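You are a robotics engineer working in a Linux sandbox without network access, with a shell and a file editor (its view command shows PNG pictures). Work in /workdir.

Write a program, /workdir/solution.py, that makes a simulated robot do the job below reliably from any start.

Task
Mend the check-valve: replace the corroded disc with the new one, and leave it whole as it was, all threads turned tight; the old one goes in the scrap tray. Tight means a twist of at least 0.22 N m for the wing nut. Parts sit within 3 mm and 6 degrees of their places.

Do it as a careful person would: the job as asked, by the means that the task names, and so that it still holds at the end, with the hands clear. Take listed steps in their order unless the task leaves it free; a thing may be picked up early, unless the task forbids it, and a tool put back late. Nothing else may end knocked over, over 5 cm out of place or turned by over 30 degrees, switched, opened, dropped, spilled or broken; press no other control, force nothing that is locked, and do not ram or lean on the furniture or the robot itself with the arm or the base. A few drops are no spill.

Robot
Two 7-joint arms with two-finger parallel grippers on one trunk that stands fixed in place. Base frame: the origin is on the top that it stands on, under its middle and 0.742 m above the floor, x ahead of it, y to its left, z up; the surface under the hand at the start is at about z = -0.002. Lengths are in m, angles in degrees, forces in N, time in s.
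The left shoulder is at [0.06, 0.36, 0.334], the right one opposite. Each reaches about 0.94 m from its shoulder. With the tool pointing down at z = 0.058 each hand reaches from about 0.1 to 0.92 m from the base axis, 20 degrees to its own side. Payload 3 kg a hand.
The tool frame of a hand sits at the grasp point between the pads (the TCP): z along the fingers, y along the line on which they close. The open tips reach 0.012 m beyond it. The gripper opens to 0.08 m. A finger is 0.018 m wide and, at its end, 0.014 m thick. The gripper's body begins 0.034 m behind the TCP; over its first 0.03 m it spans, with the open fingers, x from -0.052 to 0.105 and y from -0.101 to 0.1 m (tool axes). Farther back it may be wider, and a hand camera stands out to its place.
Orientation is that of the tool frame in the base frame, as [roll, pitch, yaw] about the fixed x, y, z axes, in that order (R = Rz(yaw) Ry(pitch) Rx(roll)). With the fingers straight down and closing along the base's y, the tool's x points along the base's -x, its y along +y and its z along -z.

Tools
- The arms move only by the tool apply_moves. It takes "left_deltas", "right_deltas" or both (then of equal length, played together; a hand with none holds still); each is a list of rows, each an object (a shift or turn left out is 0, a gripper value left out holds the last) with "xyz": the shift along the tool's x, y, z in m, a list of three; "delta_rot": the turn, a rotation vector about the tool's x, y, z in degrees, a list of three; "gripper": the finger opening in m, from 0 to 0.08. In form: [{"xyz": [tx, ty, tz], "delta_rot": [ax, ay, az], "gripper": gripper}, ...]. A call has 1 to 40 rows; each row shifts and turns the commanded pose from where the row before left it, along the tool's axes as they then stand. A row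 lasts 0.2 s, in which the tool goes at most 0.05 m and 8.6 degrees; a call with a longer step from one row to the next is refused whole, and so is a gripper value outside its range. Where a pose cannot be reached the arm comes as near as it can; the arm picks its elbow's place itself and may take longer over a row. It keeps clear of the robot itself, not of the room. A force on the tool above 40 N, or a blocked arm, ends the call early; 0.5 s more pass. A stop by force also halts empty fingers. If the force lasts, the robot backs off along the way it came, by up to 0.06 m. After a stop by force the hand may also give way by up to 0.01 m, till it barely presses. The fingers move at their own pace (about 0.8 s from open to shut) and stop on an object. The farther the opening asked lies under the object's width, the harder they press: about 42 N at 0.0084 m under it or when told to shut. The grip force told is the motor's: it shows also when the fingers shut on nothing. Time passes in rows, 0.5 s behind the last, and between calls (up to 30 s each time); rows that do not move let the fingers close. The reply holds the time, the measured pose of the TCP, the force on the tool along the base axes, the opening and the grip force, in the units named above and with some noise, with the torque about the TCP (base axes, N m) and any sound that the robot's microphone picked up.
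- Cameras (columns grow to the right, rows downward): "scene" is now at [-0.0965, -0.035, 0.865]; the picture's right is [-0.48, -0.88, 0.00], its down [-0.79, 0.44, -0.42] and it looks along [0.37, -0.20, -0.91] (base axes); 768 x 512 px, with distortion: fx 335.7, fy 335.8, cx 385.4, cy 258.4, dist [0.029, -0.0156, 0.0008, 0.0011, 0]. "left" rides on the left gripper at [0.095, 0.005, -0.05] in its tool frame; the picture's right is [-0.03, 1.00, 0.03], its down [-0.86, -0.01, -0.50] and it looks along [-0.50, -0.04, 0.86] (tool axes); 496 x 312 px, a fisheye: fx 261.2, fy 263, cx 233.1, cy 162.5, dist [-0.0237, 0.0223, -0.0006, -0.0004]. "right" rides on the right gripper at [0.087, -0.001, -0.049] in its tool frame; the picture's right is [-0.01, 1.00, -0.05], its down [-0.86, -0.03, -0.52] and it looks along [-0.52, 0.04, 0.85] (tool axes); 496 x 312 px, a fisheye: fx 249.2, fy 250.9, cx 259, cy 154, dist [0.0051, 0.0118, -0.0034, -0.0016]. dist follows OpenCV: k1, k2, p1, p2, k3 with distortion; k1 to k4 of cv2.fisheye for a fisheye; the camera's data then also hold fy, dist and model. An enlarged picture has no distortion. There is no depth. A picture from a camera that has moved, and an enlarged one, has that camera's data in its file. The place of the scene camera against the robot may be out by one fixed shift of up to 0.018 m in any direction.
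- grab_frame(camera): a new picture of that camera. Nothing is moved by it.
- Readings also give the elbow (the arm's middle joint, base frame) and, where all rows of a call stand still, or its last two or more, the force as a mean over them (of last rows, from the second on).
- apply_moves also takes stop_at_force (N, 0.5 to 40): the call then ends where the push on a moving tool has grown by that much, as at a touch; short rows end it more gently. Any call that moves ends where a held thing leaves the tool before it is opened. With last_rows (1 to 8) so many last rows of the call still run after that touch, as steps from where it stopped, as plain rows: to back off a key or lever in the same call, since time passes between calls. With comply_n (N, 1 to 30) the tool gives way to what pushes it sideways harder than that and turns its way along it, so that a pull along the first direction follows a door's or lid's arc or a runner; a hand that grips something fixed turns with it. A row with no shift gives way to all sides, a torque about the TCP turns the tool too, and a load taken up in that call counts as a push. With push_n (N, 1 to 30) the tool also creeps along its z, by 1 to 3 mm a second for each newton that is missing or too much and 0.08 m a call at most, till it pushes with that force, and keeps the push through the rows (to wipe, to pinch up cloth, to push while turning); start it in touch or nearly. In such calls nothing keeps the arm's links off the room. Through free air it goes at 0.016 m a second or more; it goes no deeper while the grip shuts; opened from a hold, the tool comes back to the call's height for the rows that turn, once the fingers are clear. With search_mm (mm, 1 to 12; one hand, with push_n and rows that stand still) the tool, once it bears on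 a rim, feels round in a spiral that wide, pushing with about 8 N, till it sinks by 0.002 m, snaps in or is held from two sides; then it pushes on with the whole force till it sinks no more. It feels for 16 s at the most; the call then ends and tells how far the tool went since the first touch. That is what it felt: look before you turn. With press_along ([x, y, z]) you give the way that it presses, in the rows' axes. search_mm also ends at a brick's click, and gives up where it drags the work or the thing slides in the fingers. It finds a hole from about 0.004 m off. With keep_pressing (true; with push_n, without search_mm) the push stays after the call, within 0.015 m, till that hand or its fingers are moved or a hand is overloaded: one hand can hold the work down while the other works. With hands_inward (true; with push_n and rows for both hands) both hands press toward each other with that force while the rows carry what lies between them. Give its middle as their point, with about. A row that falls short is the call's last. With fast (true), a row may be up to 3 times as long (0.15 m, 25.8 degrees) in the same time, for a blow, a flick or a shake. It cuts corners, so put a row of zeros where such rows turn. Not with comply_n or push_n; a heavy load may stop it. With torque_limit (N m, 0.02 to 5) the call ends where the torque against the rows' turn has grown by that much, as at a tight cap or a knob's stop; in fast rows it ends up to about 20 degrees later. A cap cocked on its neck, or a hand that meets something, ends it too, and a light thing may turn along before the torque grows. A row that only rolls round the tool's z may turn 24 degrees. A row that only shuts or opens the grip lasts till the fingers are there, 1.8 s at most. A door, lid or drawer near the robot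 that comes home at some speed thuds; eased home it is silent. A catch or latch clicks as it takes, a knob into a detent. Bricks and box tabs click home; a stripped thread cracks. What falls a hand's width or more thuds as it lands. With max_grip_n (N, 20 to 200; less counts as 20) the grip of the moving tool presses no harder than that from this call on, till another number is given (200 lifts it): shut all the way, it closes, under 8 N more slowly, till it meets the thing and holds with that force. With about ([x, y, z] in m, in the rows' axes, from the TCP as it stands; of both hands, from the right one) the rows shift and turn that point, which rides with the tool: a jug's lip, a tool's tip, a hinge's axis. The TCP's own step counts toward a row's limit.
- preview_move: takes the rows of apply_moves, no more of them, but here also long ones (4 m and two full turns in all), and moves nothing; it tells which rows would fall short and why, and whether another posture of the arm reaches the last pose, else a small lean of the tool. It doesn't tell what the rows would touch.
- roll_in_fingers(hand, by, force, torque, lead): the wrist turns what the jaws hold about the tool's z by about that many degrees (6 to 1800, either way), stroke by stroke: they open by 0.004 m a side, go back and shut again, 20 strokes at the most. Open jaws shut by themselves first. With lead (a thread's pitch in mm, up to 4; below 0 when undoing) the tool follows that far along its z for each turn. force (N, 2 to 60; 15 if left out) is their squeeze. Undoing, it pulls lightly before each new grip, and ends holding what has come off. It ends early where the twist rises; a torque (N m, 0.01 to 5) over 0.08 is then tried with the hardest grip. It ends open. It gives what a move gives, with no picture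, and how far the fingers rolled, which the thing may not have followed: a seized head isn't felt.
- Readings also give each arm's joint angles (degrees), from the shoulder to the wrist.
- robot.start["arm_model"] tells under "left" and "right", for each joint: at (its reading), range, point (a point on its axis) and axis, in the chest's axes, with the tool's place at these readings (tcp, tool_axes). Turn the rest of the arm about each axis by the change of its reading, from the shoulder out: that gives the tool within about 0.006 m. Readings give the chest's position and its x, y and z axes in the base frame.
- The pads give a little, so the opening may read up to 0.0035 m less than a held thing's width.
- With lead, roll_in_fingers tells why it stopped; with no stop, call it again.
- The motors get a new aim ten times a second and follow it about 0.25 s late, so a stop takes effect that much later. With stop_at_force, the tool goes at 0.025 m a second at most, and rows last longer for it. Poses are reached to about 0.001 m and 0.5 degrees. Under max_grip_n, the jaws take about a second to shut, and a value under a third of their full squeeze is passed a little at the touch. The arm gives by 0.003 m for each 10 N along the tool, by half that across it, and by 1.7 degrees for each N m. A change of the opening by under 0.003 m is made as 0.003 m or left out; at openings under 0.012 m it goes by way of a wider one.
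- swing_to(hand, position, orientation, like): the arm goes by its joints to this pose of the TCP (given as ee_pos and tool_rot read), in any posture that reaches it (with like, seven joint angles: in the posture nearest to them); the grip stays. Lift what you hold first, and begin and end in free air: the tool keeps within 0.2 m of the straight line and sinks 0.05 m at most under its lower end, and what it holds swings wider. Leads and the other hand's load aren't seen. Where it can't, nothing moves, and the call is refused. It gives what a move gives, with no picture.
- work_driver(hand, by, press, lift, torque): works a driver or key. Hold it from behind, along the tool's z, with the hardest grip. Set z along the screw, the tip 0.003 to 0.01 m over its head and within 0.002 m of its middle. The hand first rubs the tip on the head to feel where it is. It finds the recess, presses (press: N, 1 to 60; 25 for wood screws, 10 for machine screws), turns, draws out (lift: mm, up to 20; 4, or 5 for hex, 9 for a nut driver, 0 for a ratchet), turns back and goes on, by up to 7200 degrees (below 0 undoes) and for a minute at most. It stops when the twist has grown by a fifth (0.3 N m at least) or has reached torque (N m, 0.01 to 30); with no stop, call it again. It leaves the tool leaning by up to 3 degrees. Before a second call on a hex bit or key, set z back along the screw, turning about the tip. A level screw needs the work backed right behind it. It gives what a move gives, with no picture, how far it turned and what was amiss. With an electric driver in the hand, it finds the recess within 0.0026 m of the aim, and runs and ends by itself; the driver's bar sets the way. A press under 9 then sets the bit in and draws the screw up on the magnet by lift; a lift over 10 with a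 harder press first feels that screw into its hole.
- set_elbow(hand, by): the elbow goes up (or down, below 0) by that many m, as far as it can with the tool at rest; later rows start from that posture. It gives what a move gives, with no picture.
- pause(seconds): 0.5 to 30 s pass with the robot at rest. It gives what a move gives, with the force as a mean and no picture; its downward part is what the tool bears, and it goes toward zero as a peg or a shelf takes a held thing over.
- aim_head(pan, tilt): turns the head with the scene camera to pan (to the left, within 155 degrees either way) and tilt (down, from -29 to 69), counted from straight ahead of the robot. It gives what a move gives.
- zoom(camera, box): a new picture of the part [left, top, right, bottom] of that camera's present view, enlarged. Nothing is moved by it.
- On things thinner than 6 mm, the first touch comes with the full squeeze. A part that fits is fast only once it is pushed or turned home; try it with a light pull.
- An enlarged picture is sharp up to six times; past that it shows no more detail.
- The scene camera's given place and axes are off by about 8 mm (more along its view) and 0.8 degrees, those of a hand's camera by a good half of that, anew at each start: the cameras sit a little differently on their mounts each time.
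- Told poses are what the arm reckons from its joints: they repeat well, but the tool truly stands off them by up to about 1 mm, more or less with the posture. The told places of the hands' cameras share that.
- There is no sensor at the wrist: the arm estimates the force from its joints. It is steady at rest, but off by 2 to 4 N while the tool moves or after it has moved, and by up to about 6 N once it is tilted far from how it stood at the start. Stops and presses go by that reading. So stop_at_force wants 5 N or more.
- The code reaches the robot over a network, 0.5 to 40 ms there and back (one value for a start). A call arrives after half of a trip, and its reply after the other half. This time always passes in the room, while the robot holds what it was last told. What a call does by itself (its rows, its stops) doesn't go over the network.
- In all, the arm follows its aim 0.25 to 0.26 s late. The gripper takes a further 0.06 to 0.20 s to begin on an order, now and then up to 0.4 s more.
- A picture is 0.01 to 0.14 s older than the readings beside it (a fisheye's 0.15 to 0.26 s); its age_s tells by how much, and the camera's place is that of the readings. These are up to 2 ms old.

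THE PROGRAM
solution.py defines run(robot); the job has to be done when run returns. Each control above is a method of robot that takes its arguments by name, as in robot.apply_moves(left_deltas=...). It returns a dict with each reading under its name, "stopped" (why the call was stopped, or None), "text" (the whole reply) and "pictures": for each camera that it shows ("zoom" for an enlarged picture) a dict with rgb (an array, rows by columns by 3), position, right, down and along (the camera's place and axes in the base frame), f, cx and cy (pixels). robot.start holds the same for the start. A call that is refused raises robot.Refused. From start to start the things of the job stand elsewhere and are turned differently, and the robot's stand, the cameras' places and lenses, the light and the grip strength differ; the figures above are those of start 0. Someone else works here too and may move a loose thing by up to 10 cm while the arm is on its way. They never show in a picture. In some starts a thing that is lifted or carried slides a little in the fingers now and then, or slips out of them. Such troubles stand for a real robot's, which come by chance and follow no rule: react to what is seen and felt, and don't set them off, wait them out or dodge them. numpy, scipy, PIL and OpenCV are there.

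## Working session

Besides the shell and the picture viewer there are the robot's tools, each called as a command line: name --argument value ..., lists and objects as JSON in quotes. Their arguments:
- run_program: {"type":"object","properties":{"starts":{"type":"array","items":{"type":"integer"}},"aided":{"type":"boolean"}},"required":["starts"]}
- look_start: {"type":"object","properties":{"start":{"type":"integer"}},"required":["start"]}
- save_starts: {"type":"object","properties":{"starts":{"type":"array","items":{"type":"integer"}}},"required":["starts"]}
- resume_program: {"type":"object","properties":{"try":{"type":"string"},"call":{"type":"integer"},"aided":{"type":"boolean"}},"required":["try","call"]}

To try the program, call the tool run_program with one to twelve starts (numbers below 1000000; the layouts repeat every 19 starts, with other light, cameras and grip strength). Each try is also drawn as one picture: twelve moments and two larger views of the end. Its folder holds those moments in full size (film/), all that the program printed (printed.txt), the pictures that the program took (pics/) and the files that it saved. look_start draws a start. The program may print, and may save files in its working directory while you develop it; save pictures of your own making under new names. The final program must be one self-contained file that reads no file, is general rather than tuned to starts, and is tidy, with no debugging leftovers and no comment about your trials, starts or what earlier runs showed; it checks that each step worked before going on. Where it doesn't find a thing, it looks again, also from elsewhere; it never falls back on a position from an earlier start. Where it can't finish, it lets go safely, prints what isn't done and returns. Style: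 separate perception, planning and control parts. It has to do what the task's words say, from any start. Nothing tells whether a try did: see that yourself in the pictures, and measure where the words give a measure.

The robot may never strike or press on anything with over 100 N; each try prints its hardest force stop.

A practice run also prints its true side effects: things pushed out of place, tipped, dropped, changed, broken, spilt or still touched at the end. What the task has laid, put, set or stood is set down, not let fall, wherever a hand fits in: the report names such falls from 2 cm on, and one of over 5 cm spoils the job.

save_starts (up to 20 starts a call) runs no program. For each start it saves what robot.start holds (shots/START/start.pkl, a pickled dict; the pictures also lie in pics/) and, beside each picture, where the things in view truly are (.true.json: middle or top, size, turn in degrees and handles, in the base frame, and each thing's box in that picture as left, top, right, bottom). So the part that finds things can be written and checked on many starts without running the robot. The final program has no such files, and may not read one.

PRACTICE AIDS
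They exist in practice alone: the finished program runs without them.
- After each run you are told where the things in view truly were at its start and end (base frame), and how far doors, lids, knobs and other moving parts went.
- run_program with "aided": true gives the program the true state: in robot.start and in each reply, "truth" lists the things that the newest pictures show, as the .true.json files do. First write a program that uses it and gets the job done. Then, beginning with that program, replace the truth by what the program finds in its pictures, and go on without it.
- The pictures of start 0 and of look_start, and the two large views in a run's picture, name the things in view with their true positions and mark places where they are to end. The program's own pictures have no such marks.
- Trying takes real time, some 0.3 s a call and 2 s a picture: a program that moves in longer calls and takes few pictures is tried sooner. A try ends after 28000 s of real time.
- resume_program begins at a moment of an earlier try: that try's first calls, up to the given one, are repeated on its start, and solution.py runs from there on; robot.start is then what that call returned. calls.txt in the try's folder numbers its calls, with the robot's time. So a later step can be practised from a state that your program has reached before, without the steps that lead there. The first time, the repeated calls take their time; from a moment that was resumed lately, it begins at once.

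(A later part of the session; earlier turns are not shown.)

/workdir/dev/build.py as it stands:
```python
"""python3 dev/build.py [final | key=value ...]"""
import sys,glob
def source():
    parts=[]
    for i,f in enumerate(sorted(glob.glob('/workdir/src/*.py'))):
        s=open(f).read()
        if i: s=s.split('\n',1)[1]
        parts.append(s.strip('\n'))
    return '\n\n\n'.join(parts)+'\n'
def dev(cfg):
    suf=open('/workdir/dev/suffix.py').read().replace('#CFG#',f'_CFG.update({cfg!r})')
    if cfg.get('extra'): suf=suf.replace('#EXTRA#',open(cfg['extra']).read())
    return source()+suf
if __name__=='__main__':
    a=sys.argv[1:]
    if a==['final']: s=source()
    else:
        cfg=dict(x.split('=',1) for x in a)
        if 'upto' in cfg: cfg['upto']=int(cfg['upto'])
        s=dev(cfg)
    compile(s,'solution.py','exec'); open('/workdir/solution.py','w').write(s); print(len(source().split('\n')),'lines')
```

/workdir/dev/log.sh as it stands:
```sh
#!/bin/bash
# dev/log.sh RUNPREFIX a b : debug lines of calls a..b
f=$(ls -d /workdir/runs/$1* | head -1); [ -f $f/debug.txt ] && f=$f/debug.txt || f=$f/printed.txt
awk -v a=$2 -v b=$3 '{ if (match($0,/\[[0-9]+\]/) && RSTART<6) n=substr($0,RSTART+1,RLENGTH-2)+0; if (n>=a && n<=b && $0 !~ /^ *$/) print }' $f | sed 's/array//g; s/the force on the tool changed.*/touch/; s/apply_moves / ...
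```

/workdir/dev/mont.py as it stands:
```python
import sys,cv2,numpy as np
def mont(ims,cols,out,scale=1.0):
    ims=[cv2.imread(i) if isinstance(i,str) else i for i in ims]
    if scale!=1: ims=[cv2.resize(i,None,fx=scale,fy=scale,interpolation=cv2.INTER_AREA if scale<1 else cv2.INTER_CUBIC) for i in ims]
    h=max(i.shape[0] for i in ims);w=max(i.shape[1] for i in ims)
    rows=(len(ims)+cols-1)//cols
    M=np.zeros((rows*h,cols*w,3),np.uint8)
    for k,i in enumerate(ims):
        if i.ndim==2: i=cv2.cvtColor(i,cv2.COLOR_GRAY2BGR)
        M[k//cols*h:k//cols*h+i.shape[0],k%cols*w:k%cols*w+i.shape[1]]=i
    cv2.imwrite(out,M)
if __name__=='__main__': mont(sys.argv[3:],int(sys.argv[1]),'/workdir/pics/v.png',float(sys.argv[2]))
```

run_program --starts '[120]' --aided true

```text
start 120: the program ran to its end; ended at 874 s after 349 calls; force stops 0; side effects: none; picture: runs/086_start120/film.png
truly, at the start (base frame, m): new disc middle [0.27, -0.073, 0.033], turned -179.0 degrees; valve bonnet middle [0.345, -0.24, 0.087], turned -83.0 degrees; wing nut middle [0.339, -0.185, 0.09], turned -167.0 degrees; wing nut middle [0.352, -0.294, 0.09], turned -38.0 degrees; scrap tray top [0.259, -0.447, 0.002], turned -134.0 degrees; valve leaflet middle [0.594, -0.218, 0.134], turned -85.0 degrees; scrap tray middle [0.259, -0.447, 0.012], turned -134.0 degrees; clamping nut middle [0.317, -0.625, 0.006], turned -128.0 degrees; clamping nut middle [0.23, -0.671, 0.006], turned -128.0 degrees
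truly, at the end (base frame, m): new disc middle [0.345, -0.24, 0.06], turned -135.0 degrees; valve bonnet middle [0.346, -0.24, 0.087], turned -83.0 degrees; wing nut middle [0.339, -0.185, 0.088], turned 21.0 degrees; wing nut middle [0.352, -0.294, 0.088], turned -80.0 degrees; corroded disc middle [0.275, -0.458, 0.037], turned -128.0 degrees; scrap tray top [0.259, -0.447, 0.002], turned -134.0 degrees; injector leaflet middle [0.469, 0.473, 0.134], turned -91.0 degrees; cap nut middle [0.312, 0.276, 0.029], turned -69.0 degrees; nozzle middle [0.321, 0.389, 0.028], turned -109.0 degrees
[144] the bonnet is not where it was
The valve has its new disc and is closed tight; the corroded disc is in the scrap tray.
calls 350 clock 874 real 779 cpu 53
```

```bash
cd /workdir && dev/log.sh 086_start120 21 21 140; dev/log.sh 086_start120 134 172 170
```

```text
[21] 36s calib [ 345.3 -239.5 0.5] yaw -83.0 size 0.9650 cam [3.8 2.8 9.2] [0.1 0.3 0.1] ['0.36#1', '0.43#2', '0.49#3', '0.58#4', '0.27#5', 
[21] 36s leaflet [ 496.7 -226.2 0.5] yaw 5.0 0.46 err [2.4 0.5 6.5] yaw -90.0 tilt 0.0/0 #7
[136] 316s held bonnet shift [-0. 1. 2.] turn [-0. 0.3 0.2] sup 0.71 err [ 0.9 -0.8 -0.8] yaw -0.3 tilt 0.3/0 #29
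[138] 321s bare True [355.3 140.5 0.5] #30
[140] 323s held bonnet shift [-0.1 -0.2 -0.4] turn [ 0. -0.4 -0.2] sup 0.74 err [ 0.6 -0.7 -1.3] yaw -0.1 tilt 0.5/1 #31
 [141] stopped in row 17 (left hand): touch
[141] 328s lowered, left -3.3 F [ 0.3 1.1 -4.6]
[144] 330s match bonnet [356.4 142.5 0.5] yaw -84.2 sup 0.45 err [2.4 2.5 2.7] yaw -1.2 tilt 0.0/0 #32
[144] 330s MISHAP the bonnet is not where it was
[144] 330s == free_hand left
[144] 330s == put_aside bonnet left
[150] 340s sightings bonnet [([352.6, 142.4, 34.4]), ([384.1, 319.7, 27.2])] ['#33', '#34', '#35']
[157] 358s anyhow bonnet [354. 140.3 -0.4] yaw -82.8 sup 0.54 err [-0. 0.6 1.8] yaw 0.2 tilt 0.7/0 ['#36', '#37', '#38']
[157] 358s == scrap corroded disc left
```

run_program --starts '[131,132,133,134,135,136,137,138,139,140,141,142]' --aided true

```text
start 131: the program ran to its end; ended at 838 s after 339 calls; force stops 0; side effects: none; picture: runs/087_start131/film.png
truly, at the start (base frame, m): new disc middle [0.425, -0.285, 0.025], turned 59.0 degrees; valve bonnet middle [0.357, -0.264, 0.078], turned -95.0 degrees; wing nut middle [0.362, -0.211, 0.079], turned -95.0 degrees; wing nut middle [0.353, -0.318, 0.079], turned -95.0 degrees; scrap tray top [0.29, -0.428, -0.005], turned -106.0 degrees; scrap tray middle [0.29, -0.428, 0.005], turned -106.0 degrees; valve leaflet middle [0.605, -0.301, 0.131], turned -96.0 degrees; clamping nut middle [0.287, -0.664, -0.001], turned -82.0 degrees; clamping nut middle [0.229, -0.655, -0.001], turned -99.0 degrees; cap nut middle [0.449, 0.241, 0.023], turned -99.0 degrees; channel plate middle [0.36, -0.824, 0.008], turned -95.0 degrees; plate rest middle [0.261, -0.785, -0.001], turned -76.0 degrees; channel plate middle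 [0.277, -0.817, 0.008], turned -95.0 degrees
truly, at the end (base frame, m): new disc middle [0.357, -0.264, 0.051], turned 60.0 degrees; valve bonnet middle [0.358, -0.264, 0.078], turned -95.0 degrees; wing nut middle [0.362, -0.211, 0.079], turned 8.0 degrees; wing nut middle [0.353, -0.318, 0.078], turned 85.0 degrees; corroded disc middle [0.289, -0.429, 0.029], turned 100.0 degrees; scrap tray top [0.29, -0.428, -0.005], turned -106.0 degrees; injector leaflet middle [0.612, 0.433, 0.131], turned -89.0 degrees; cap nut middle [0.449, 0.241, 0.023], turned -99.0 degrees; nozzle middle [0.439, 0.375, 0.02], turned -90.0 degrees; stop disc middle [0.3, 0.375, -0.003], turned -62.0 degrees
[234] the wing nut is not where it was
The valve has its new disc and is closed tight; the corroded disc is in the scrap tray.
calls 340 clock 838 real 861 cpu 53

start 132: the program ran to its end; ended at 765 s after 309 calls; force stops 0; side effects: none; picture: runs/087_start132/film.png
truly, at the start (base frame, m): new disc middle [0.221, -0.051, 0.036], turned 150.0 degrees; valve bonnet middle [0.382, -0.186, 0.093], turned -85.0 degrees; wing nut middle [0.377, -0.128, 0.096], turned 109.0 degrees; wing nut middle [0.387, -0.244, 0.095], turned 155.0 degrees; scrap tray top [0.438, -0.349, 0.004], turned -59.0 degrees; clamping nut middle [0.409, -0.599, 0.008], turned -121.0 degrees; scrap tray middle [0.438, -0.349, 0.015], turned -59.0 degrees; clamping nut middle [0.284, -0.595, 0.008], turned -38.0 degrees; valve leaflet middle [0.628, -0.163, 0.123], turned -86.0 degrees; channel plate middle [0.326, -0.728, 0.015], turned -81.0 degrees; channel plate middle [0.397, -0.744, 0.015], turned -85.0 degrees; channel plate middle [0.492, -0.754, 0.015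], turned -102.0 degrees; plate rest middle [0.356, -0.774, 0.007], turned -66.0 degrees; channel plate middle [0.242, -0.766, 0.015], turned -75.0 degrees
truly, at the end (base frame, m): new disc middle [0.382, -0.186, 0.064], turned 150.0 degrees; valve bonnet middle [0.382, -0.185, 0.093], turned -85.0 degrees; wing nut middle [0.377, -0.128, 0.094], turned 6.0 degrees; wing nut middle [0.387, -0.244, 0.094], turned -81.0 degrees; corroded disc middle [0.44, -0.347, 0.041], turned -90.0 degrees; scrap tray top [0.438, -0.349, 0.004], turned -59.0 degrees; injector leaflet middle [0.524, 0.525, 0.123], turned -78.0 degrees; cap nut middle [0.391, 0.312, 0.03], turned -34.0 degrees; nozzle middle [0.313, 0.451, 0.03], turned -152.0 degrees; stop disc middle [0.276, 0.395, 0.005], turned -49.0 degrees; copper ring middle [0.263, 0.268, 0.017], turned -44.0 degrees
[209] the wing nut is not where it was
The valve has its new disc and is closed tight; the corroded disc is in the scrap tray.
calls 310 clock 765 real 797 cpu 52

start 133: the program ran to its end; ended at 887 s after 354 calls; force stops 0; side effects: none; picture: runs/087_start133/film.png
truly, at the start (base frame, m): new disc middle [0.186, -0.095, 0.034], turned 173.0 degrees; valve bonnet middle [0.259, -0.235, 0.089], turned -91.0 degrees; wing nut middle [0.26, -0.179, 0.09], turned -91.0 degrees; wing nut middle [0.258, -0.292, 0.09], turned -91.0 degrees; scrap tray top [0.23, -0.443, 0.002], turned -66.0 degrees; valve leaflet middle [0.469, -0.331, 0.129], turned -86.0 degrees; scrap tray middle [0.23, -0.443, 0.013], turned -66.0 degrees; channel plate middle [0.353, -0.792, 0.011], turned -96.0 degrees
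truly, at the end (base frame, m): valve bonnet middle [0.259, -0.235, 0.089], turned -92.0 degrees; wing nut middle [0.26, -0.179, 0.09], turned -12.0 degrees; wing nut middle [0.258, -0.292, 0.09], turned -111.0 degrees; corroded disc middle [0.248, -0.418, 0.038], turned -1.0 degrees; scrap tray top [0.23, -0.443, 0.002], turned -66.0 degrees; injector leaflet middle [0.477, 0.517, 0.129], turned -102.0 degrees; cap nut middle [0.275, 0.224, 0.028], turned -118.0 degrees
The valve has its new disc and is closed tight; the corroded disc is in the scrap tray.
calls 355 clock 887 real 914 cpu 44

start 134: the program ran to its end; ended at 805 s after 332 calls; force stops 0; side effects: none; picture: runs/087_start134/film.png
truly, at the start (base frame, m): new disc middle [0.44, -0.29, 0.032], turned -161.0 degrees; valve bonnet middle [0.352, -0.273, 0.087], turned -97.0 degrees; wing nut middle [0.358, -0.217, 0.088], turned -97.0 degrees; wing nut middle [0.345, -0.33, 0.088], turned -97.0 degrees; scrap tray top [0.276, -0.446, -0.001], turned -108.0 degrees; scrap tray middle [0.276, -0.446, 0.011], turned -108.0 degrees; valve leaflet middle [0.601, -0.356, 0.125], turned -94.0 degrees; clamping nut middle [0.294, -0.67, 0.003], turned -118.0 degrees; clamping nut middle [0.228, -0.682, 0.003], turned -118.0 degrees; cap nut middle [0.385, 0.17, 0.027], turned -102.0 degrees
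truly, at the end (base frame, m): new disc middle [0.352, -0.273, 0.059], turned -162.0 degrees; valve bonnet middle [0.352, -0.273, 0.087], turned -97.0 degrees; wing nut middle [0.358, -0.217, 0.088], turned -46.0 degrees; wing nut middle [0.345, -0.33, 0.088], turned 61.0 degrees; corroded disc middle [0.308, -0.441, 0.036], turned 98.0 degrees; scrap tray top [0.276, -0.446, -0.001], turned -108.0 degrees; injector leaflet middle [0.613, 0.383, 0.125], turned -79.0 degrees; nozzle middle [0.461, 0.332, 0.025], turned -142.0 degrees; cap nut middle [0.385, 0.17, 0.027], turned -102.0 degrees; stop disc middle [0.334, 0.28, 0.001], turned -50.0 degrees
[237] the wing nut left the fingers
The valve has its new disc and is closed tight; the corroded disc is in the scrap tray.
calls 333 clock 805 real 848 cpu 56

start 135: the program ran to its end; ended at 793 s after 323 calls; force stops 0; side effects: none; picture: runs/087_start135/film.png
truly, at the start (base frame, m): new disc middle [0.361, -0.157, 0.029], turned -102.0 degrees; valve bonnet middle [0.315, -0.302, 0.082], turned -87.0 degrees; wing nut middle [0.313, -0.247, 0.085], turned 171.0 degrees; wing nut middle [0.318, -0.357, 0.085], turned 148.0 degrees; scrap tray top [0.3, -0.479, -0.002], turned -88.0 degrees; valve leaflet middle [0.55, -0.384, 0.132], turned -85.0 degrees; scrap tray middle [0.3, -0.479, 0.009], turned -88.0 degrees; clamping nut middle [0.337, -0.716, 0.002], turned -64.0 degrees
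truly, at the end (base frame, m): new disc middle [0.315, -0.302, 0.055], turned -102.0 degrees; valve bonnet middle [0.315, -0.301, 0.082], turned -87.0 degrees; wing nut middle [0.313, -0.247, 0.083], turned -21.0 degrees; wing nut middle [0.318, -0.357, 0.083], turned -91.0 degrees; corroded disc middle [0.301, -0.479, 0.033], turned -87.0 degrees; scrap tray top [0.3, -0.479, -0.002], turned -88.0 degrees; injector leaflet middle [0.475, 0.409, 0.132], turned -88.0 degrees; cap nut middle [0.332, 0.225, 0.021], turned -136.0 degrees; nozzle middle [0.325, 0.3, 0.022], turned -87.0 degrees
The valve has its new disc and is closed tight; the corroded disc is in the scrap tray.
calls 324 clock 793 real 807 cpu 48

start 136: the program ran to its end; ended at 888 s after 351 calls; force stops 0; side effects: none; picture: runs/087_start136/film.png
truly, at the start (base frame, m): new disc middle [0.387, -0.114, 0.026], turned -1.0 degrees; valve bonnet middle [0.319, -0.259, 0.08], turned -88.0 degrees; wing nut middle [0.318, -0.204, 0.082], turned 104.0 degrees; wing nut middle [0.321, -0.313, 0.08], turned -88.0 degrees; scrap tray top [0.274, -0.417, -0.005], turned -96.0 degrees; valve leaflet middle [0.542, -0.25, 0.116], turned -89.0 degrees; scrap tray middle [0.274, -0.417, 0.006], turned -96.0 degrees; channel plate middle [0.435, -0.775, 0.007], turned -86.0 degrees; clamping nut middle [0.243, -0.668, -0.001], turned -79.0 degrees
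truly, at the end (base frame, m): new disc middle [0.318, -0.258, 0.053], turned -1.0 degrees; valve bonnet middle [0.319, -0.258, 0.079], turned -89.0 degrees; wing nut middle [0.318, -0.204, 0.08], turned -27.0 degrees; wing nut middle [0.321, -0.313, 0.08], turned 5.0 degrees; corroded disc middle [0.303, -0.411, 0.03], turned -75.0 degrees; scrap tray top [0.274, -0.417, -0.005], turned -96.0 degrees; injector leaflet middle [0.491, 0.472, 0.116], turned -88.0 degrees; nozzle middle [0.343, 0.323, 0.022], turned -89.0 degrees; cap nut middle [0.276, 0.28, 0.019], turned -84.0 degrees
The valve has its new disc and is closed tight; the corroded disc is in the scrap tray.
calls 352 clock 888 real 908 cpu 44

start 137: the program ran to its end; ended at 916 s after 364 calls; force stops 0; side effects: none; picture: runs/087_start137/film.png
truly, at the start (base frame, m): new disc middle [0.351, -0.175, 0.027], turned 66.0 degrees; valve bonnet middle [0.361, -0.35, 0.081], turned -95.0 degrees; wing nut middle [0.365, -0.295, 0.082], turned 137.0 degrees; wing nut middle [0.356, -0.405, 0.081], turned -95.0 degrees; scrap tray top [0.384, -0.57, -0.004], turned -97.0 degrees; valve leaflet middle [0.613, -0.326, 0.129], turned -95.0 degrees; scrap tray middle [0.384, -0.57, 0.008], turned -97.0 degrees
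truly, at the end (base frame, m): new disc middle [0.362, -0.35, 0.053], turned 66.0 degrees; valve bonnet middle [0.362, -0.351, 0.08], turned -95.0 degrees; wing nut middle [0.365, -0.295, 0.081], turned 40.0 degrees; wing nut middle [0.356, -0.405, 0.081], turned -109.0 degrees; corroded disc middle [0.383, -0.57, 0.031], turned -95.0 degrees; scrap tray top [0.384, -0.57, -0.004], turned -97.0 degrees; injector leaflet middle [0.627, 0.368, 0.129], turned -90.0 degrees; nozzle middle [0.452, 0.276, 0.021], turned -157.0 degrees; cap nut middle [0.404, 0.203, 0.021], turned -109.0 degrees; stop disc middle [0.348, 0.282, -0.002], turned -87.0 degrees; parts holder middle [0.394, 0.543, 0.005], turned -94.0 degrees
[163] the corroded disc left the fingers
The valve has its new disc and is closed tight; the corroded disc is in the scrap tray.
calls 365 clock 916 real 894 cpu 67

start 138: the program ran to its end; ended at 814 s after 333 calls; force stops 0; side effects: none; picture: runs/087_start138/film.png
truly, at the start (base frame, m): new disc middle [0.347, -0.097, 0.027], turned 105.0 degrees; valve bonnet middle [0.361, -0.264, 0.081], turned -86.0 degrees; wing nut middle [0.356, -0.208, 0.083], turned 52.0 degrees; wing nut middle [0.365, -0.319, 0.083], turned 16.0 degrees; scrap tray top [0.326, -0.48, -0.004], turned -97.0 degrees; valve leaflet middle [0.564, -0.322, 0.131], turned -80.0 degrees; scrap tray middle [0.326, -0.48, 0.008], turned -97.0 degrees; clamping nut middle [0.324, -0.687, 0.0], turned -41.0 degrees
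truly, at the end (base frame, m): new disc middle [0.361, -0.264, 0.054], turned 149.0 degrees; valve bonnet middle [0.361, -0.264, 0.081], turned -86.0 degrees; wing nut middle [0.356, -0.208, 0.082], turned -20.0 degrees; wing nut middle [0.365, -0.319, 0.082], turned -75.0 degrees; corroded disc middle [0.327, -0.482, 0.031], turned -85.0 degrees; scrap tray top [0.326, -0.48, -0.004], turned -97.0 degrees; injector leaflet middle [0.525, 0.5, 0.131], turned -82.0 degrees; nozzle middle [0.356, 0.357, 0.023], turned -153.0 degrees; cap nut middle [0.322, 0.26, 0.021], turned -38.0 degrees
The valve has its new disc and is closed tight; the corroded disc is in the scrap tray.
calls 334 clock 814 real 823 cpu 45

start 139: the program ran to its end; ended at 896 s after 361 calls; force stops 0; side effects: none; picture: runs/087_start139/film.png
truly, at the start (base frame, m): new disc middle [0.27, -0.073, 0.033], turned -179.0 degrees; valve bonnet middle [0.345, -0.24, 0.087], turned -83.0 degrees; wing nut middle [0.339, -0.185, 0.09], turned -167.0 degrees; wing nut middle [0.352, -0.294, 0.09], turned -38.0 degrees; scrap tray top [0.259, -0.447, 0.002], turned -134.0 degrees; valve leaflet middle [0.594, -0.218, 0.134], turned -85.0 degrees; scrap tray middle [0.259, -0.447, 0.012], turned -134.0 degrees; clamping nut middle [0.317, -0.625, 0.006], turned -128.0 degrees
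truly, at the end (base frame, m): new disc middle [0.345, -0.24, 0.06], turned -136.0 degrees; valve bonnet middle [0.346, -0.239, 0.087], turned -83.0 degrees; wing nut middle [0.339, -0.185, 0.088], turned -3.0 degrees; wing nut middle [0.352, -0.294, 0.088], turned -40.0 degrees; corroded disc middle [0.276, -0.459, 0.037], turned -128.0 degrees; scrap tray top [0.259, -0.447, 0.002], turned -134.0 degrees; injector leaflet middle [0.469, 0.473, 0.134], turned -91.0 degrees; cap nut middle [0.312, 0.276, 0.029], turned -69.0 degrees; nozzle middle [0.321, 0.389, 0.028], turned -109.0 degrees
[258] the wing nut is not where it was
The valve has its new disc and is closed tight; the corroded disc is in the scrap tray.
calls 362 clock 896 real 858 cpu 53

start 140: the program ran to its end; ended at 745 s after 296 calls; force stops 0; side effects: none; picture: runs/087_start140/film.png
truly, at the start (base frame, m): new disc middle [0.184, -0.199, 0.036], turned -119.0 degrees; valve bonnet middle [0.378, -0.2, 0.091], turned -84.0 degrees; wing nut middle [0.372, -0.143, 0.093], turned -169.0 degrees; wing nut middle [0.384, -0.256, 0.094], turned 150.0 degrees; scrap tray top [0.354, -0.438, 0.004], turned -41.0 degrees; valve leaflet middle [0.608, -0.264, 0.127], turned -96.0 degrees; scrap tray middle [0.354, -0.438, 0.015], turned -41.0 degrees; clamping nut middle [0.335, -0.612, 0.008], turned -85.0 degrees; clamping nut middle [0.276, -0.616, 0.008], turned -47.0 degrees; cap nut middle [0.382, 0.3, 0.031], turned -74.0 degrees
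truly, at the end (base frame, m): valve bonnet middle [0.378, -0.201, 0.091], turned -83.0 degrees; wing nut middle [0.372, -0.143, 0.092], turned 49.0 degrees; wing nut middle [0.384, -0.256, 0.092], turned -159.0 degrees; corroded disc middle [0.341, -0.428, 0.04], turned 120.0 degrees; scrap tray top [0.354, -0.438, 0.004], turned -41.0 degrees; injector leaflet middle [0.495, 0.498, 0.127], turned -72.0 degrees; cap nut middle [0.382, 0.3, 0.031], turned -74.0 degrees; nozzle middle [0.265, 0.344, 0.03], turned -85.0 degrees
The valve has its new disc and is closed tight; the corroded disc is in the scrap tray.
calls 297 clock 745 real 781 cpu 48

start 141: the program ran to its end; ended at 835 s after 340 calls; force stops 0; side effects: none; picture: runs/087_start141/film.png
truly, at the start (base frame, m): new disc middle [0.264, -0.146, 0.027], turned -137.0 degrees; valve bonnet middle [0.371, -0.196, 0.082], turned -86.0 degrees; wing nut middle [0.367, -0.141, 0.082], turned -86.0 degrees; wing nut middle [0.375, -0.251, 0.084], turned 166.0 degrees; scrap tray top [0.331, -0.417, -0.004], turned -65.0 degrees; valve leaflet middle [0.591, -0.296, 0.123], turned -98.0 degrees; clamping nut middle [0.42, -0.61, 0.0], turned -130.0 degrees; scrap tray middle [0.331, -0.417, 0.006], turned -65.0 degrees; clamping nut middle [0.291, -0.605, 0.0], turned -71.0 degrees; channel plate middle [0.463, -0.748, 0.008], turned -86.0 degrees; channel plate middle [0.38, -0.754, 0.008], turned -86.0 degrees; channel plate middle [0.297, -0.76, 0.008], turned -86.0 degrees; plate rest middle [0.339, -0.801, -0.001], turned -94.0 degrees
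truly, at the end (base frame, m): new disc middle [0.371, -0.196, 0.054], turned -137.0 degrees; valve bonnet middle [0.371, -0.196, 0.081], turned -86.0 degrees; wing nut middle [0.367, -0.141, 0.082], turned -29.0 degrees; wing nut middle [0.375, -0.251, 0.082], turned 34.0 degrees; corroded disc middle [0.329, -0.406, 0.031], turned -85.0 degrees; scrap tray top [0.331, -0.417, -0.004], turned -65.0 degrees; injector leaflet middle [0.502, 0.563, 0.123], turned -83.0 degrees; cap nut middle [0.36, 0.3, 0.025], turned -66.0 degrees; stop disc middle [0.297, 0.371, -0.002], turned -60.0 degrees
[198] the wing nut left the fingers
The valve has its new disc and is closed tight; the corroded disc is in the scrap tray.
calls 341 clock 834 real 863 cpu 54

start 142: the program ran to its end; ended at 957 s after 374 calls; force stops 0; side effects: none; picture: runs/087_start142/film.png
truly, at the start (base frame, m): new disc middle [0.405, -0.091, 0.027], turned -158.0 degrees; valve bonnet middle [0.404, -0.222, 0.083], turned -85.0 degrees; wing nut middle [0.399, -0.166, 0.083], turned -85.0 degrees; wing nut middle [0.409, -0.278, 0.085], turned -178.0 degrees; scrap tray top [0.356, -0.437, -0.005], turned -64.0 degrees; valve leaflet middle [0.638, -0.092, 0.121], turned -89.0 degrees; scrap tray middle [0.356, -0.437, 0.006], turned -64.0 degrees; clamping nut middle [0.349, -0.646, 0.0], turned -76.0 degrees; clamping nut middle [0.417, -0.645, 0.0], turned -92.0 degrees; channel plate middle [0.411, -0.78, 0.008], turned -93.0 degrees; channel plate middle [0.335, -0.788, 0.008], turned -85.0 degrees
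truly, at the end (base frame, m): new disc middle [0.404, -0.222, 0.055], turned -134.0 degrees; valve bonnet middle [0.404, -0.223, 0.082], turned -85.0 degrees; wing nut middle [0.399, -0.166, 0.083], turned -22.0 degrees; wing nut middle [0.409, -0.278, 0.083], turned -140.0 degrees; corroded disc middle [0.351, -0.423, 0.031], turned 125.0 degrees; scrap tray top [0.356, -0.437, -0.005], turned -64.0 degrees; injector leaflet middle [0.525, 0.469, 0.121], turned -67.0 degrees; cap nut middle [0.334, 0.316, 0.021], turned -53.0 degrees; nozzle middle [0.34, 0.388, 0.02], turned -75.0 degrees
[170] the new disc left the fingers
[194] neither hand has room or reach for the new disc
[194] neither hand has room or reach for the new disc
[194] neither hand has room or reach for the new disc
[196] the new disc is not where it was
The valve has its new disc and is closed tight; the corroded disc is in the scrap tray.
calls 375 clock 958 real 975 cpu 100
```

```bash
cd /workdir && python3 /tmp/unused.py; awk 'length>120' src/*.py; dev/log.sh 087_start142 165 230 | head -120
```

```text
unused ['run']
attrs never read set()
seat_targets unused {'world'} shadow set()
[166] 373s match new disc [405.1 -91. -7.9] yaw 0.2 sup 0.84 err [ 0.1 -0. 1. ] yaw -21.8 tilt 0.0/0 #40
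 [170] stopped in row 5 (left hand): the held thing left the tool; is now the measured one
[170] 380s MISHAP the new disc left the fingers
[170] 380s == free_hand left
[171] 381s == put_in new disc left
[177] 395s sightings new disc [([407. , -92. , 20.4]), ([ 408. , -227.3, 55.9])] ['#41', '#42', '#43']
[186] 414s anyhow new disc [ 397. -141.9 19. ] yaw 127.0 sup 0.33 err [-62.9 -84.8 -41.2] yaw 81.0 tilt 158.0/0 ['#44', '#45', '#46']
[194] 436s anyhow new disc [ 407.6 -218. 100.1] yaw 74.5 sup 0.49 err [ -68.8 -162.3 39.4] yaw 28.5 tilt 160.1/0 ['#47', '#48', '#49']
[194] 436s MISHAP neither hand has room or reach for the new disc
[194] 436s MISHAP neither hand has room or reach for the new disc
[194] 436s MISHAP neither hand has room or reach for the new disc
[196] 469s match new disc [ 411.4 -202. 100.1] yaw -78.6 sup 0.40 err [ -59.6 -148.2 39.4] yaw 55.4 tilt 160.1/0 #50
[196] 469s MISHAP the new disc is not where it was
[196] 469s == free_hand left
[196] 469s == put_in new disc left
[204] 487s anyhow new disc [ 404. -219.7 6.2] yaw -110.3 sup 0.39 err [ -68.4 -165.4 13. ] yaw 23.7 tilt 19.5/0 ['#51', '#52', '#53']
[210] 516s sightings new disc [([466.4, -71.6, 24.3]), ([ 406.8, -222.3, 63.3])] ['#54', '#55', '#56']
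[217] 534s anyhow new disc [469.8 -66.6 -8.3] yaw 157.7 sup 0.80 err [-0.1 -0.6 0.6] yaw -68.3 tilt 0.0/0 ['#57', '#58', '#59']
[219] 544s match new disc [469.9 -66.5 -8.3] yaw -21.6 sup 0.87 err [-0.1 -0.5 0.6] yaw -67.6 tilt 0.0/0 #60
[224] 551s held new disc shift [0.2 0.3 0. ] turn [ 0. -0.1 -1. ] sup 0.82 err [ 0.4 -0.1 -0.2] yaw -66.6 tilt 0.2/0 #61
[226] 554s held new disc shift [-0.1 -0.2 0.1] turn [0. 0. 0.4] sup 0.80 err [-0.3 -0.2 -0.4] yaw -67.0 tilt 0.3/0 #62
 [227] stopped in row 26 (left hand): touch
[227] 560s lowered, left -0.6 F [-1.9 0.4 -0.2]
[230] 563s match new disc [ 404.3 -222.5 19.5] yaw -21.4 sup 0.75 err [ 0.3 -0.5 0.4] yaw -67.4 tilt 0.0/0 #63
[230] 563s == put_in bonnet left
```

```bash
cd /workdir && python3 dev/build.py final && wc -l solution.py && sed -n 1,420p solution.py
```

```text
1874 lines
1873 solution.py
"""Replaces the corroded disc of a bilge check-valve and closes the valve again."""
import contextlib
import functools
import itertools
from collections import namedtuple

import cv2
import numpy as np
from scipy import ndimage
from scipy.spatial import ConvexHull
from scipy.spatial.transform import Rotation

MM = 0.001
X, Y, Z = np.eye(3)


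# ---------------------------------------------------------------------------
# Geometry
# ---------------------------------------------------------------------------

def first(results):
    """The first of the results that is anything, or None."""
    return next(filter(None, results), None)


def unit(v):
    return v / (np.linalg.norm(v, axis=-1, keepdims=True) + 1e-12)


def wrap(angle, period=360.0):
    """The angle brought within half a period of zero."""
    return (angle + period / 2) % period - period / 2


def heading(v):
    return float(np.degrees(np.arctan2(v[1], v[0])))


def angle_between(a, b):
    return float(np.degrees(np.arccos(np.clip(unit(a) @ unit(b), -1, 1))))


def flat_distance(a, b):
    return float(np.hypot(a[0] - b[0], a[1] - b[1]))


class Pose:
    """A frame: origin p and axes R (as columns)."""

    def __init__(self, p=(0, 0, 0), R=np.eye(3)):
        self.p, self.R = np.array(p, float), np.array(R, float)

    def __matmul__(self, other):
        return Pose(self.p + self.R @ other.p, self.R @ other.R)

    def __call__(self, points):
        return np.asarray(points, float) @ self.R.T + self.p

    def inverse(self):
        return Pose(-self.R.T @ self.p, self.R.T)

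    def shifted(self, by):
        return Pose(self.p + by, self.R)

    def turned(self, rotvec):
        """Turned about its own origin by a rotation vector in outer axes, in degrees."""
        return Pose(self.p, turn(rotvec).R @ self.R)

    def rotvec_to(self, other):
        return Rotation.from_matrix(self.R.T @ other.R).as_rotvec(degrees=True)

    def near(self, other, distance, angle):
        return np.linalg.norm(self.p - other.p) < distance and np.linalg.norm(self.rotvec_to(other)) < angle

    def towards(self, other, share):
        return (self @ turn(share * self.rotvec_to(other))).shifted(share * (other.p - self.p))

    @property
    def yaw(self):
        return heading(self.R[:, 0])

    @property
    def tilt(self):
        return angle_between(self.R[:, 2], Z)


def turn(rotvec):
    return Pose(R=cv2.Rodrigues(np.radians(np.array(rotvec, float)))[0])


def standing(place, yaw):
    return Pose(place) @ turn([0, 0, yaw])


def ring(radius, z, x=0.0, y=0.0, corners=32):
    a = np.arange(corners) * 2 * np.pi / corners
    return np.c_[x + radius * np.cos(a), y + radius * np.sin(a), np.full(corners, z)]


def lathe(*profile, **where):
    """Corner points of a convex solid of revolution, from (radius, z) pairs."""
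    return np.vstack([ring(radius, z, **where) for radius, z in profile])


def block(xs, ys, zs):
    return np.array(list(itertools.product(xs, ys, zs)), float)


def slab(outline, half_width):
    """Corner points of a plate along y, from the (x, z) pairs of its outline."""
    return np.array([(x, y, z) for x, z in outline for y in (-half_width, half_width)], float)


def faces(corners):
    """The planes that bound the convex solid with these corners."""
    return np.unique(ConvexHull(corners).equations.round(7), axis=0)


def crossing(planes, points, eye):
    """How far along the sight lines from the eye to the points a convex solid begins and ends, from 0 to 1."""
    room = -(planes[:, :3] @ eye + planes[:, 3] + 0.15 * MM)
    rate = (points - eye) @ planes[:, :3].T + 1e-12
    share = room / rate
    return np.where(rate < 0, share, 0).max(1, initial=0), np.where(rate > 0, share, 1).min(1, initial=1)


class Shape:
    """A union of convex solids, with points along the edges that a picture may show.

    marks are closed lines drawn on faces, given as (points, normal of the face).
    hollows are convex holes that can be looked into, though they are too narrow for a hand.
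    """

    def __init__(self, solids, marks=(), hollows=(), scale=MM, spacing=2.5 * MM):
        self.solids = [np.asarray(s) * scale for s in solids]
        self.corners = np.vstack(self.solids)
        self.middle = (self.corners.min(0) + self.corners.max(0)) / 2
        self.radius = np.linalg.norm(self.corners - self.middle, axis=1).max()
        hulls = [ConvexHull(s) for s in self.solids]
        self.volume = sum(h.volume for h in hulls)
        self.planes, self.hollows = [faces(s) for s in self.solids], [faces(h * scale) for h in hollows]
        edges = []
        for hull in hulls:
            normals = hull.equations[:, :3]
            for i, k in itertools.product(range(len(normals)), range(3)):
                j = hull.neighbors[i, k]
                if j > i and normals[i] @ normals[j] < 0.9999:
                    edges.append((*hull.points[np.delete(hull.simplices[i], k)], normals[i], normals[j]))
        solid_edges = len(edges)
        for loop, normal in marks:
            edges += [(a * scale, b * scale, normal, normal) for a, b in zip(loop, np.roll(loop, 1, 0))]
        a, b, left, right = (np.array(e) for e in zip(*edges))
        counts = np.maximum(1, np.round(np.linalg.norm(b - a, axis=1) / spacing)).astype(int)
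        edge = np.repeat(np.arange(len(a)), counts)
        share = np.concatenate([(np.arange(n) + 0.5) / n for n in counts])
        points = a[edge] + share[:, None] * (b - a)[edge]
        outer = self.distance(points) > -0.1 * MM
        edge, self.points = edge[outer], points[outer]
        self.tangents, self.left, self.right = unit(b - a)[edge], left[edge], right[edge]
        self.lengths = (np.linalg.norm(b - a, axis=1) / counts)[edge]
        self.sharp = (np.sum(self.left * self.right, 1) < 0.85) | (edge >= solid_edges)

    def distance(self, points):
        """A lower bound of the points' distance from the shape; negative inside."""
        return np.min([(points @ p[:, :3].T + p[:, 3]).max(1) for p in self.planes], axis=0)

    def hides(self, points, eye):
        """Which of the points the shape hides from the eye."""
        for planes in self.hollows:
            begin, end = crossing(planes, points, eye)
            points = eye + (points - eye) * np.where((begin < 1) & (end == 1), begin, 1)[:, None]
        return np.any([np.less(*crossing(planes, points, eye)) for planes in self.planes], axis=0)

    def edges_seen_from(self, eye):
        """Indices of the visible edge points, and which of them lie on an outline."""
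        left, right = (np.sum(normals * (eye - self.points), 1) > 0 for normals in (self.left, self.right))
        seen = np.flatnonzero((left != right) | (left & self.sharp))
        seen = seen[~self.hides(self.points[seen], eye)]
        return seen, (left != right)[seen]


class Thing:
    """A shape at a place in the base frame, enlarged by size."""

    def __init__(self, shape, pose, size=1.0):
        self.shape, self.pose, self.size = shape, pose, size

    def at(self, pose):
        return Thing(self.shape, pose, self.size)

    def placed(self, points):
        return self.pose(np.asarray(points) * self.size)

    def local(self, points):
        return (np.asarray(points) - self.pose.p) @ self.pose.R / self.size

    @property
    def middle(self):
        return self.placed(self.shape.middle)

    @property
    def radius(self):
        return self.shape.radius * self.size

    @property
    def foot(self):
        return self.placed(self.shape.corners)[:, 2].min()

    def distance(self, points):
        return self.shape.distance(self.local(np.atleast_2d(points))) * self.size

    def hides(self, points, eye):
        near = np.linalg.norm(np.cross(unit(points - eye), self.middle - eye), axis=1) < self.radius
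        if near.any():
            near[near] = self.shape.hides(self.local(points[near]), self.local(eye))
        return near

    def comes_near(self, points, margin):
        points = points[np.linalg.norm(points - self.middle, axis=1) < self.radius + margin]
        return len(points) > 0 and self.distance(points).min() < margin

    def touches(self, other, margin):
        if np.linalg.norm(self.middle - other.middle) > self.radius + other.radius + margin:
            return False
        return (other.comes_near(self.placed(self.shape.points), margin)
                or self.comes_near(other.placed(other.shape.points), margin))


# ---------------------------------------------------------------------------
# Models. Lengths are in mm at size 1; each origin is the middle of the foot.
# ---------------------------------------------------------------------------

STUD_X = 56.3
DISC_SEAT, BONNET_SEAT, NUT_SEAT = 27.6, 68.4, 80.7
DISC_HEAD, THREAD_LENGTH = 16.0, 8.2
PITCH = 1.25 * MM
FINGER_TIP = 12 * MM
TRAY_HEIGHT, TRAY_FLOOR = 30 * MM, 4 * MM
LEAFLET_WIDTH = 430 * MM
LEAST_BENCH_DEPTH = 600 * MM


def lozenge(low, high):
    ends = [lathe((12.5, low), (12.5, high), x=x) for x in (-STUD_X, STUD_X)]
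    return np.vstack([lathe((35, low), (35, high))] + ends)


def pipe(radius, start, end):
    return lathe((radius, start), (radius, end))[:, ::-1] + [0, 0, 33.9]


def bonnet_solids(z):
    return [lathe((23.5, z), (25, z + 6.5)), lozenge(z + 6.1, z + 12.1),
            lathe((14.5, z + 12.1), (14.5, z + 41), (11.6, z + 43.9))]


def wing(side):
    outline = [(6, 2.2), (11.7, 3.9), (17.5, 12.8), (17.5, 20.4), (14.6, 22.4), (9.7, 20.4), (5.7, 10.3)]
    return slab([(side * x, z) for x, z in outline], 2.2)


def tray_shape(length, width):
    x, y, wall, height = length / 2, width / 2, 5 * MM, (0, TRAY_HEIGHT)
    walls = [block((s * x, s * (x - wall)), (-y, y), height) for s in (-1, 1)]
    walls += [block((-x, x), (s * y, s * (y - wall)), height) for s in (-1, 1)]
    return Shape(walls + [block((-x, x), (-y, y), (0, TRAY_FLOOR))], scale=1, spacing=8 * MM)


def leaflet_shape(width):
    """A card tent whose near foot runs along y."""
    corners = [(x, y, z) for x, z in ((0, 0), (0.1, 0.28), (0.2, 0)) for y in (-width / 2, width / 2)]
    return Shape([corners], scale=1, spacing=0.02)


BODY_SOLIDS = [block((-80.7, 80.7), (-48.6, 48.6), (0, 6.5)), lathe((34.6, 7.5), (34.6, 67.4)),
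               lozenge(66.4, 73.9), pipe(17.5, -86.5, 86.5), pipe(32.7, 85.6, 94.1), pipe(32.7, -94.1, -85.6)]
BODY_SOLIDS += [lathe((3.9, 73.9), (3.9, 90.9), (2.1, 95.2), x=x, corners=16) for x in (-STUD_X, STUD_X)]
BORE = lathe((25.8, 20), (25.8, 75))
BODY = Shape(BODY_SOLIDS, [(ring(25.8, 74.4), Z), (ring(34, 74.4), Z)], [BORE], spacing=4 * MM)
CLOSED_VALVE = Shape(BODY_SOLIDS + bonnet_solids(BONNET_SEAT)[1:], spacing=4 * MM)
BONNET = Shape(bonnet_solids(0), [(ring(4.8, 12.1, x=x, corners=16), Z) for x in (-STUD_X, STUD_X)])
NUT = Shape([lathe((8.25, 0.2), (8.25, 10.3)), wing(-1), wing(1)], [(ring(4.3, 10.3, corners=20), Z)],
            spacing=1.3 * MM)
DISC = Shape([lathe((15.5, 0), (21, 13.4)), lathe((23.2, 13.2), (23.2, 18.1), (21.9, 19.8)),
              lathe((6.75, 19), (6.75, 66), (3.9, 71.8), corners=20)], spacing=2 * MM)

FINGER = Shape([block((-9.5, 9.5), (0, 14.5), (-6, 12)),
                np.vstack([block((-9.5, 9.5), (8, 15), [-5]), block((-10.5, 10.5), (12, 27), (-20, -36))])],
               spacing=5 * MM)
PALM = Shape([np.vstack([block((-20, 20), (-101, 101), [-34]), block((-31, 31), (-103, 103), (-95, -135))]),
              block((-53, -20), (-18, 18), (-42, -85)), slab([(95, -45), (115, -71), (95, -88), (74, -61)], 16),
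              slab([(28, -88), (82, -66), (88, -80), (28, -102)], 7),
              lathe((46, -100), (62, -165), (62, -295), corners=12)], spacing=12 * MM)
PALM_FRONT = Shape([block((-20, 22), (-101, 101), (-33, -60))])
WRIST = Shape([lathe((60, -75), (95, -30), (95, 75), corners=12)], spacing=30 * MM)
SHOULDER = Shape([np.vstack([lathe((70, 150), (85, 700), corners=12), ring(85, 600, x=-20, corners=12)]
                            + [lathe((72, 270), (72, 410), y=y, corners=12) for y in (-75, 75)])], spacing=40 * MM)
ARM_BASE = Shape([lathe((100, 0), (100, 150), corners=12), lathe((85, 0), (85, 700), corners=12)], spacing=40 * MM)
MAST = Shape([lathe((50, 0), (50, 900), corners=12)], spacing=40 * MM)


def fingers(tool, opening):
    return [Thing(FINGER, tool @ turn(angle * Z) @ Pose(opening / 2 * Y)) for angle in (0, 180)]


def whole_hand(tool, opening):
    return fingers(tool, opening) + [Thing(PALM, tool)]


# grip: height of the grasp; width: the part's width there; handles: points at which it can be taken anyhow;
# topple: the most tilt from which it falls back onto its foot; flank: the least tilt at which it stays lying
Kind = namedtuple("Kind", "shape colour grip width handles topple flank")
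WING_NUT = Kind(NUT, "brass", 14.0, 16.5, [15 * Z, 5 * Z], 36, 90)
VALVE_BONNET = Kind(BONNET, "red", 32.0, 29.0, [34 * Z, 9 * Z - 29 * Y, 9 * Z + 29 * Y, -5 * Z, 4 * Z], 66, 125)
NEW_DISC = Kind(DISC, "brass", 65.0, 13.5, [40 * Z, 56 * Z, 15 * Z], 36, 60)
OLD_DISC = NEW_DISC._replace(colour="green")


class Part(Thing):
    """A loose part of the valve; seat is its pose in the whole valve, and lost tells that pose is outdated."""

    def __init__(self, name, kind, valve, seat):
        self.name, self.kind, self.lost = name, kind, False
        self.seat = valve.pose @ Pose(np.array(seat) * MM * valve.size)
        self.grip = kind.grip * MM * valve.size * Z
        self.width = kind.width * MM * valve.size
        self.opening = self.width + 14 * MM
        super().__init__(kind.shape, self.seat, valve.size)

    def found_at(self, pose):
        """Takes the pose, or its like half a turn away where that is nearer to the last known one."""
        pose = min(pose, pose @ turn(180 * Z), key=lambda like: np.linalg.norm(like.rotvec_to(self.pose)))
        self.pose, self.lost = standing(pose.p, pose.yaw) if pose.tilt < 3 else pose, False

    def thread_to(self, height, yaw):
        """Takes the pose in line with its seat, that high over it."""
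        self.pose = standing(self.seat.p + max(height, 0) * Z, yaw)

    def stays_lying(self, pose):
        """Whether it would not fall back onto its foot if it were let go in that pose."""
        return pose.tilt > self.kind.flank - 5

    @property
    def upright(self):
        return self.pose.tilt < 6

    @property
    def over_seat(self):
        """The height over its seat, or infinity where it is not in line with it; a stud keeps a nut in line."""
        in_line = flat_distance(self.pose.p, self.seat.p) < (6 if self.kind is WING_NUT else 3) * MM
        return self.pose.p[2] - self.seat.p[2] if in_line and self.upright and not self.lost else np.inf

    @property
    def seated(self):
        return self.over_seat < 2.5 * MM

    @property
    def in_bore(self):
        return self.shape is DISC and np.linalg.norm(self.placed(DISC_HEAD * MM * Z) - self.seat.p) < 35 * MM

    @property
    def on_stud(self):
        return self.kind is WING_NUT and self.over_seat < 15 * MM


class World:
    """What is known about the bench."""

    def __init__(self, parked_arms):
        self.valve = self.leaflet = self.tray = self.map = None
        self.parts = []
        self.stands = [Thing(MAST, Pose())] + [Thing(shape, pose) for pose in parked_arms
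                                               for shape in (ARM_BASE, SHOULDER)]

    @property
    def table(self):
        return self.valve.pose.p[2] if self.valve else 0.0

    @property
    def back(self):
        """How far ahead a hand may go: a wall may stand right behind the leaflet."""
        return self.leaflet.middle[0] + 0.085 if self.leaflet else LEAST_BENCH_DEPTH

    def things(self, *without):
        known = [self.valve, self.leaflet, self.tray] + [p for p in self.parts if not p.lost] + self.stands
        return [t for t in known if t is not None and t not in without]


# ---------------------------------------------------------------------------
# Perception: pictures, and shapes fitted to their edges
# ---------------------------------------------------------------------------

CONTRAST_AXES = np.array([[0.33, 0.33, 0.33], [1, -1, 0], [0.35, 0.35, -0.7]], np.float32)


def told_pose(picture):
    axes = np.stack([picture["right"], picture["down"], picture["along"]], 1)
    return Pose(picture["position"], Rotation.from_matrix(axes).as_matrix())


class Camera:
    """A camera's lens, its seat on the tool, and how far it truly stands off its told pose."""

    def __init__(self, picture, tool=Pose()):
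        self.mount = tool.inverse() @ told_pose(picture)
        self.error = Pose()
        self.calibrated, self.bench_tone = False, None
        self.f, self.centre = picture["f"], np.array([picture["cx"], picture["cy"]])
        self.fisheye = picture.get("model") == "fisheye"
        self.size = np.array(picture["rgb"].shape[1::-1])

    def box_round(self, point, radius, tool=Pose()):
        """The part of the camera's view that holds a ball round the point."""
        v = (tool @ self.mount @ self.error).inverse()(point)
        off_axis = min(np.arctan2(np.hypot(v[0], v[1]), v[2]), 1.2)
        middle = self.centre + self.f * unit(v[:2]) * (off_axis if self.fisheye else np.tan(off_axis))
        half = np.clip(self.f * np.arctan(radius / np.linalg.norm(v)), 42, 195)
        middle = np.clip(middle, 10, self.size - 10)
        return [int(c) for c in (*np.maximum(middle - half, 0), *np.minimum(middle + half, self.size))]
```

```bash
cd /workdir && ls runs | tail -15; d=$(ls -d runs/087_start142*); python3 dev/mont.py 4 0.5 $d/ov041.jpg $d/ov042.jpg $d/ov043.jpg $d/ov044.jpg $d/ov047.jpg $d/ov051.jpg $d/ov054.jpg $d/ov057.jpg; ls -la pics/*.png | tail -3
```

```text
084_start129
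084_start130
086_start120
087_start131
087_start132
087_start133
087_start134
087_start135
087_start136
087_start137
087_start138
087_start139
087_start140
087_start141
087_start142
-rw-r--r-- 1 agent agent 2260712 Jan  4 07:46 pics/m8.png
-rw-r--r-- 1 agent agent  725041 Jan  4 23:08 pics/v.png
-rw-r--r-- 1 agent agent 2743511 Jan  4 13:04 pics/w.png
```

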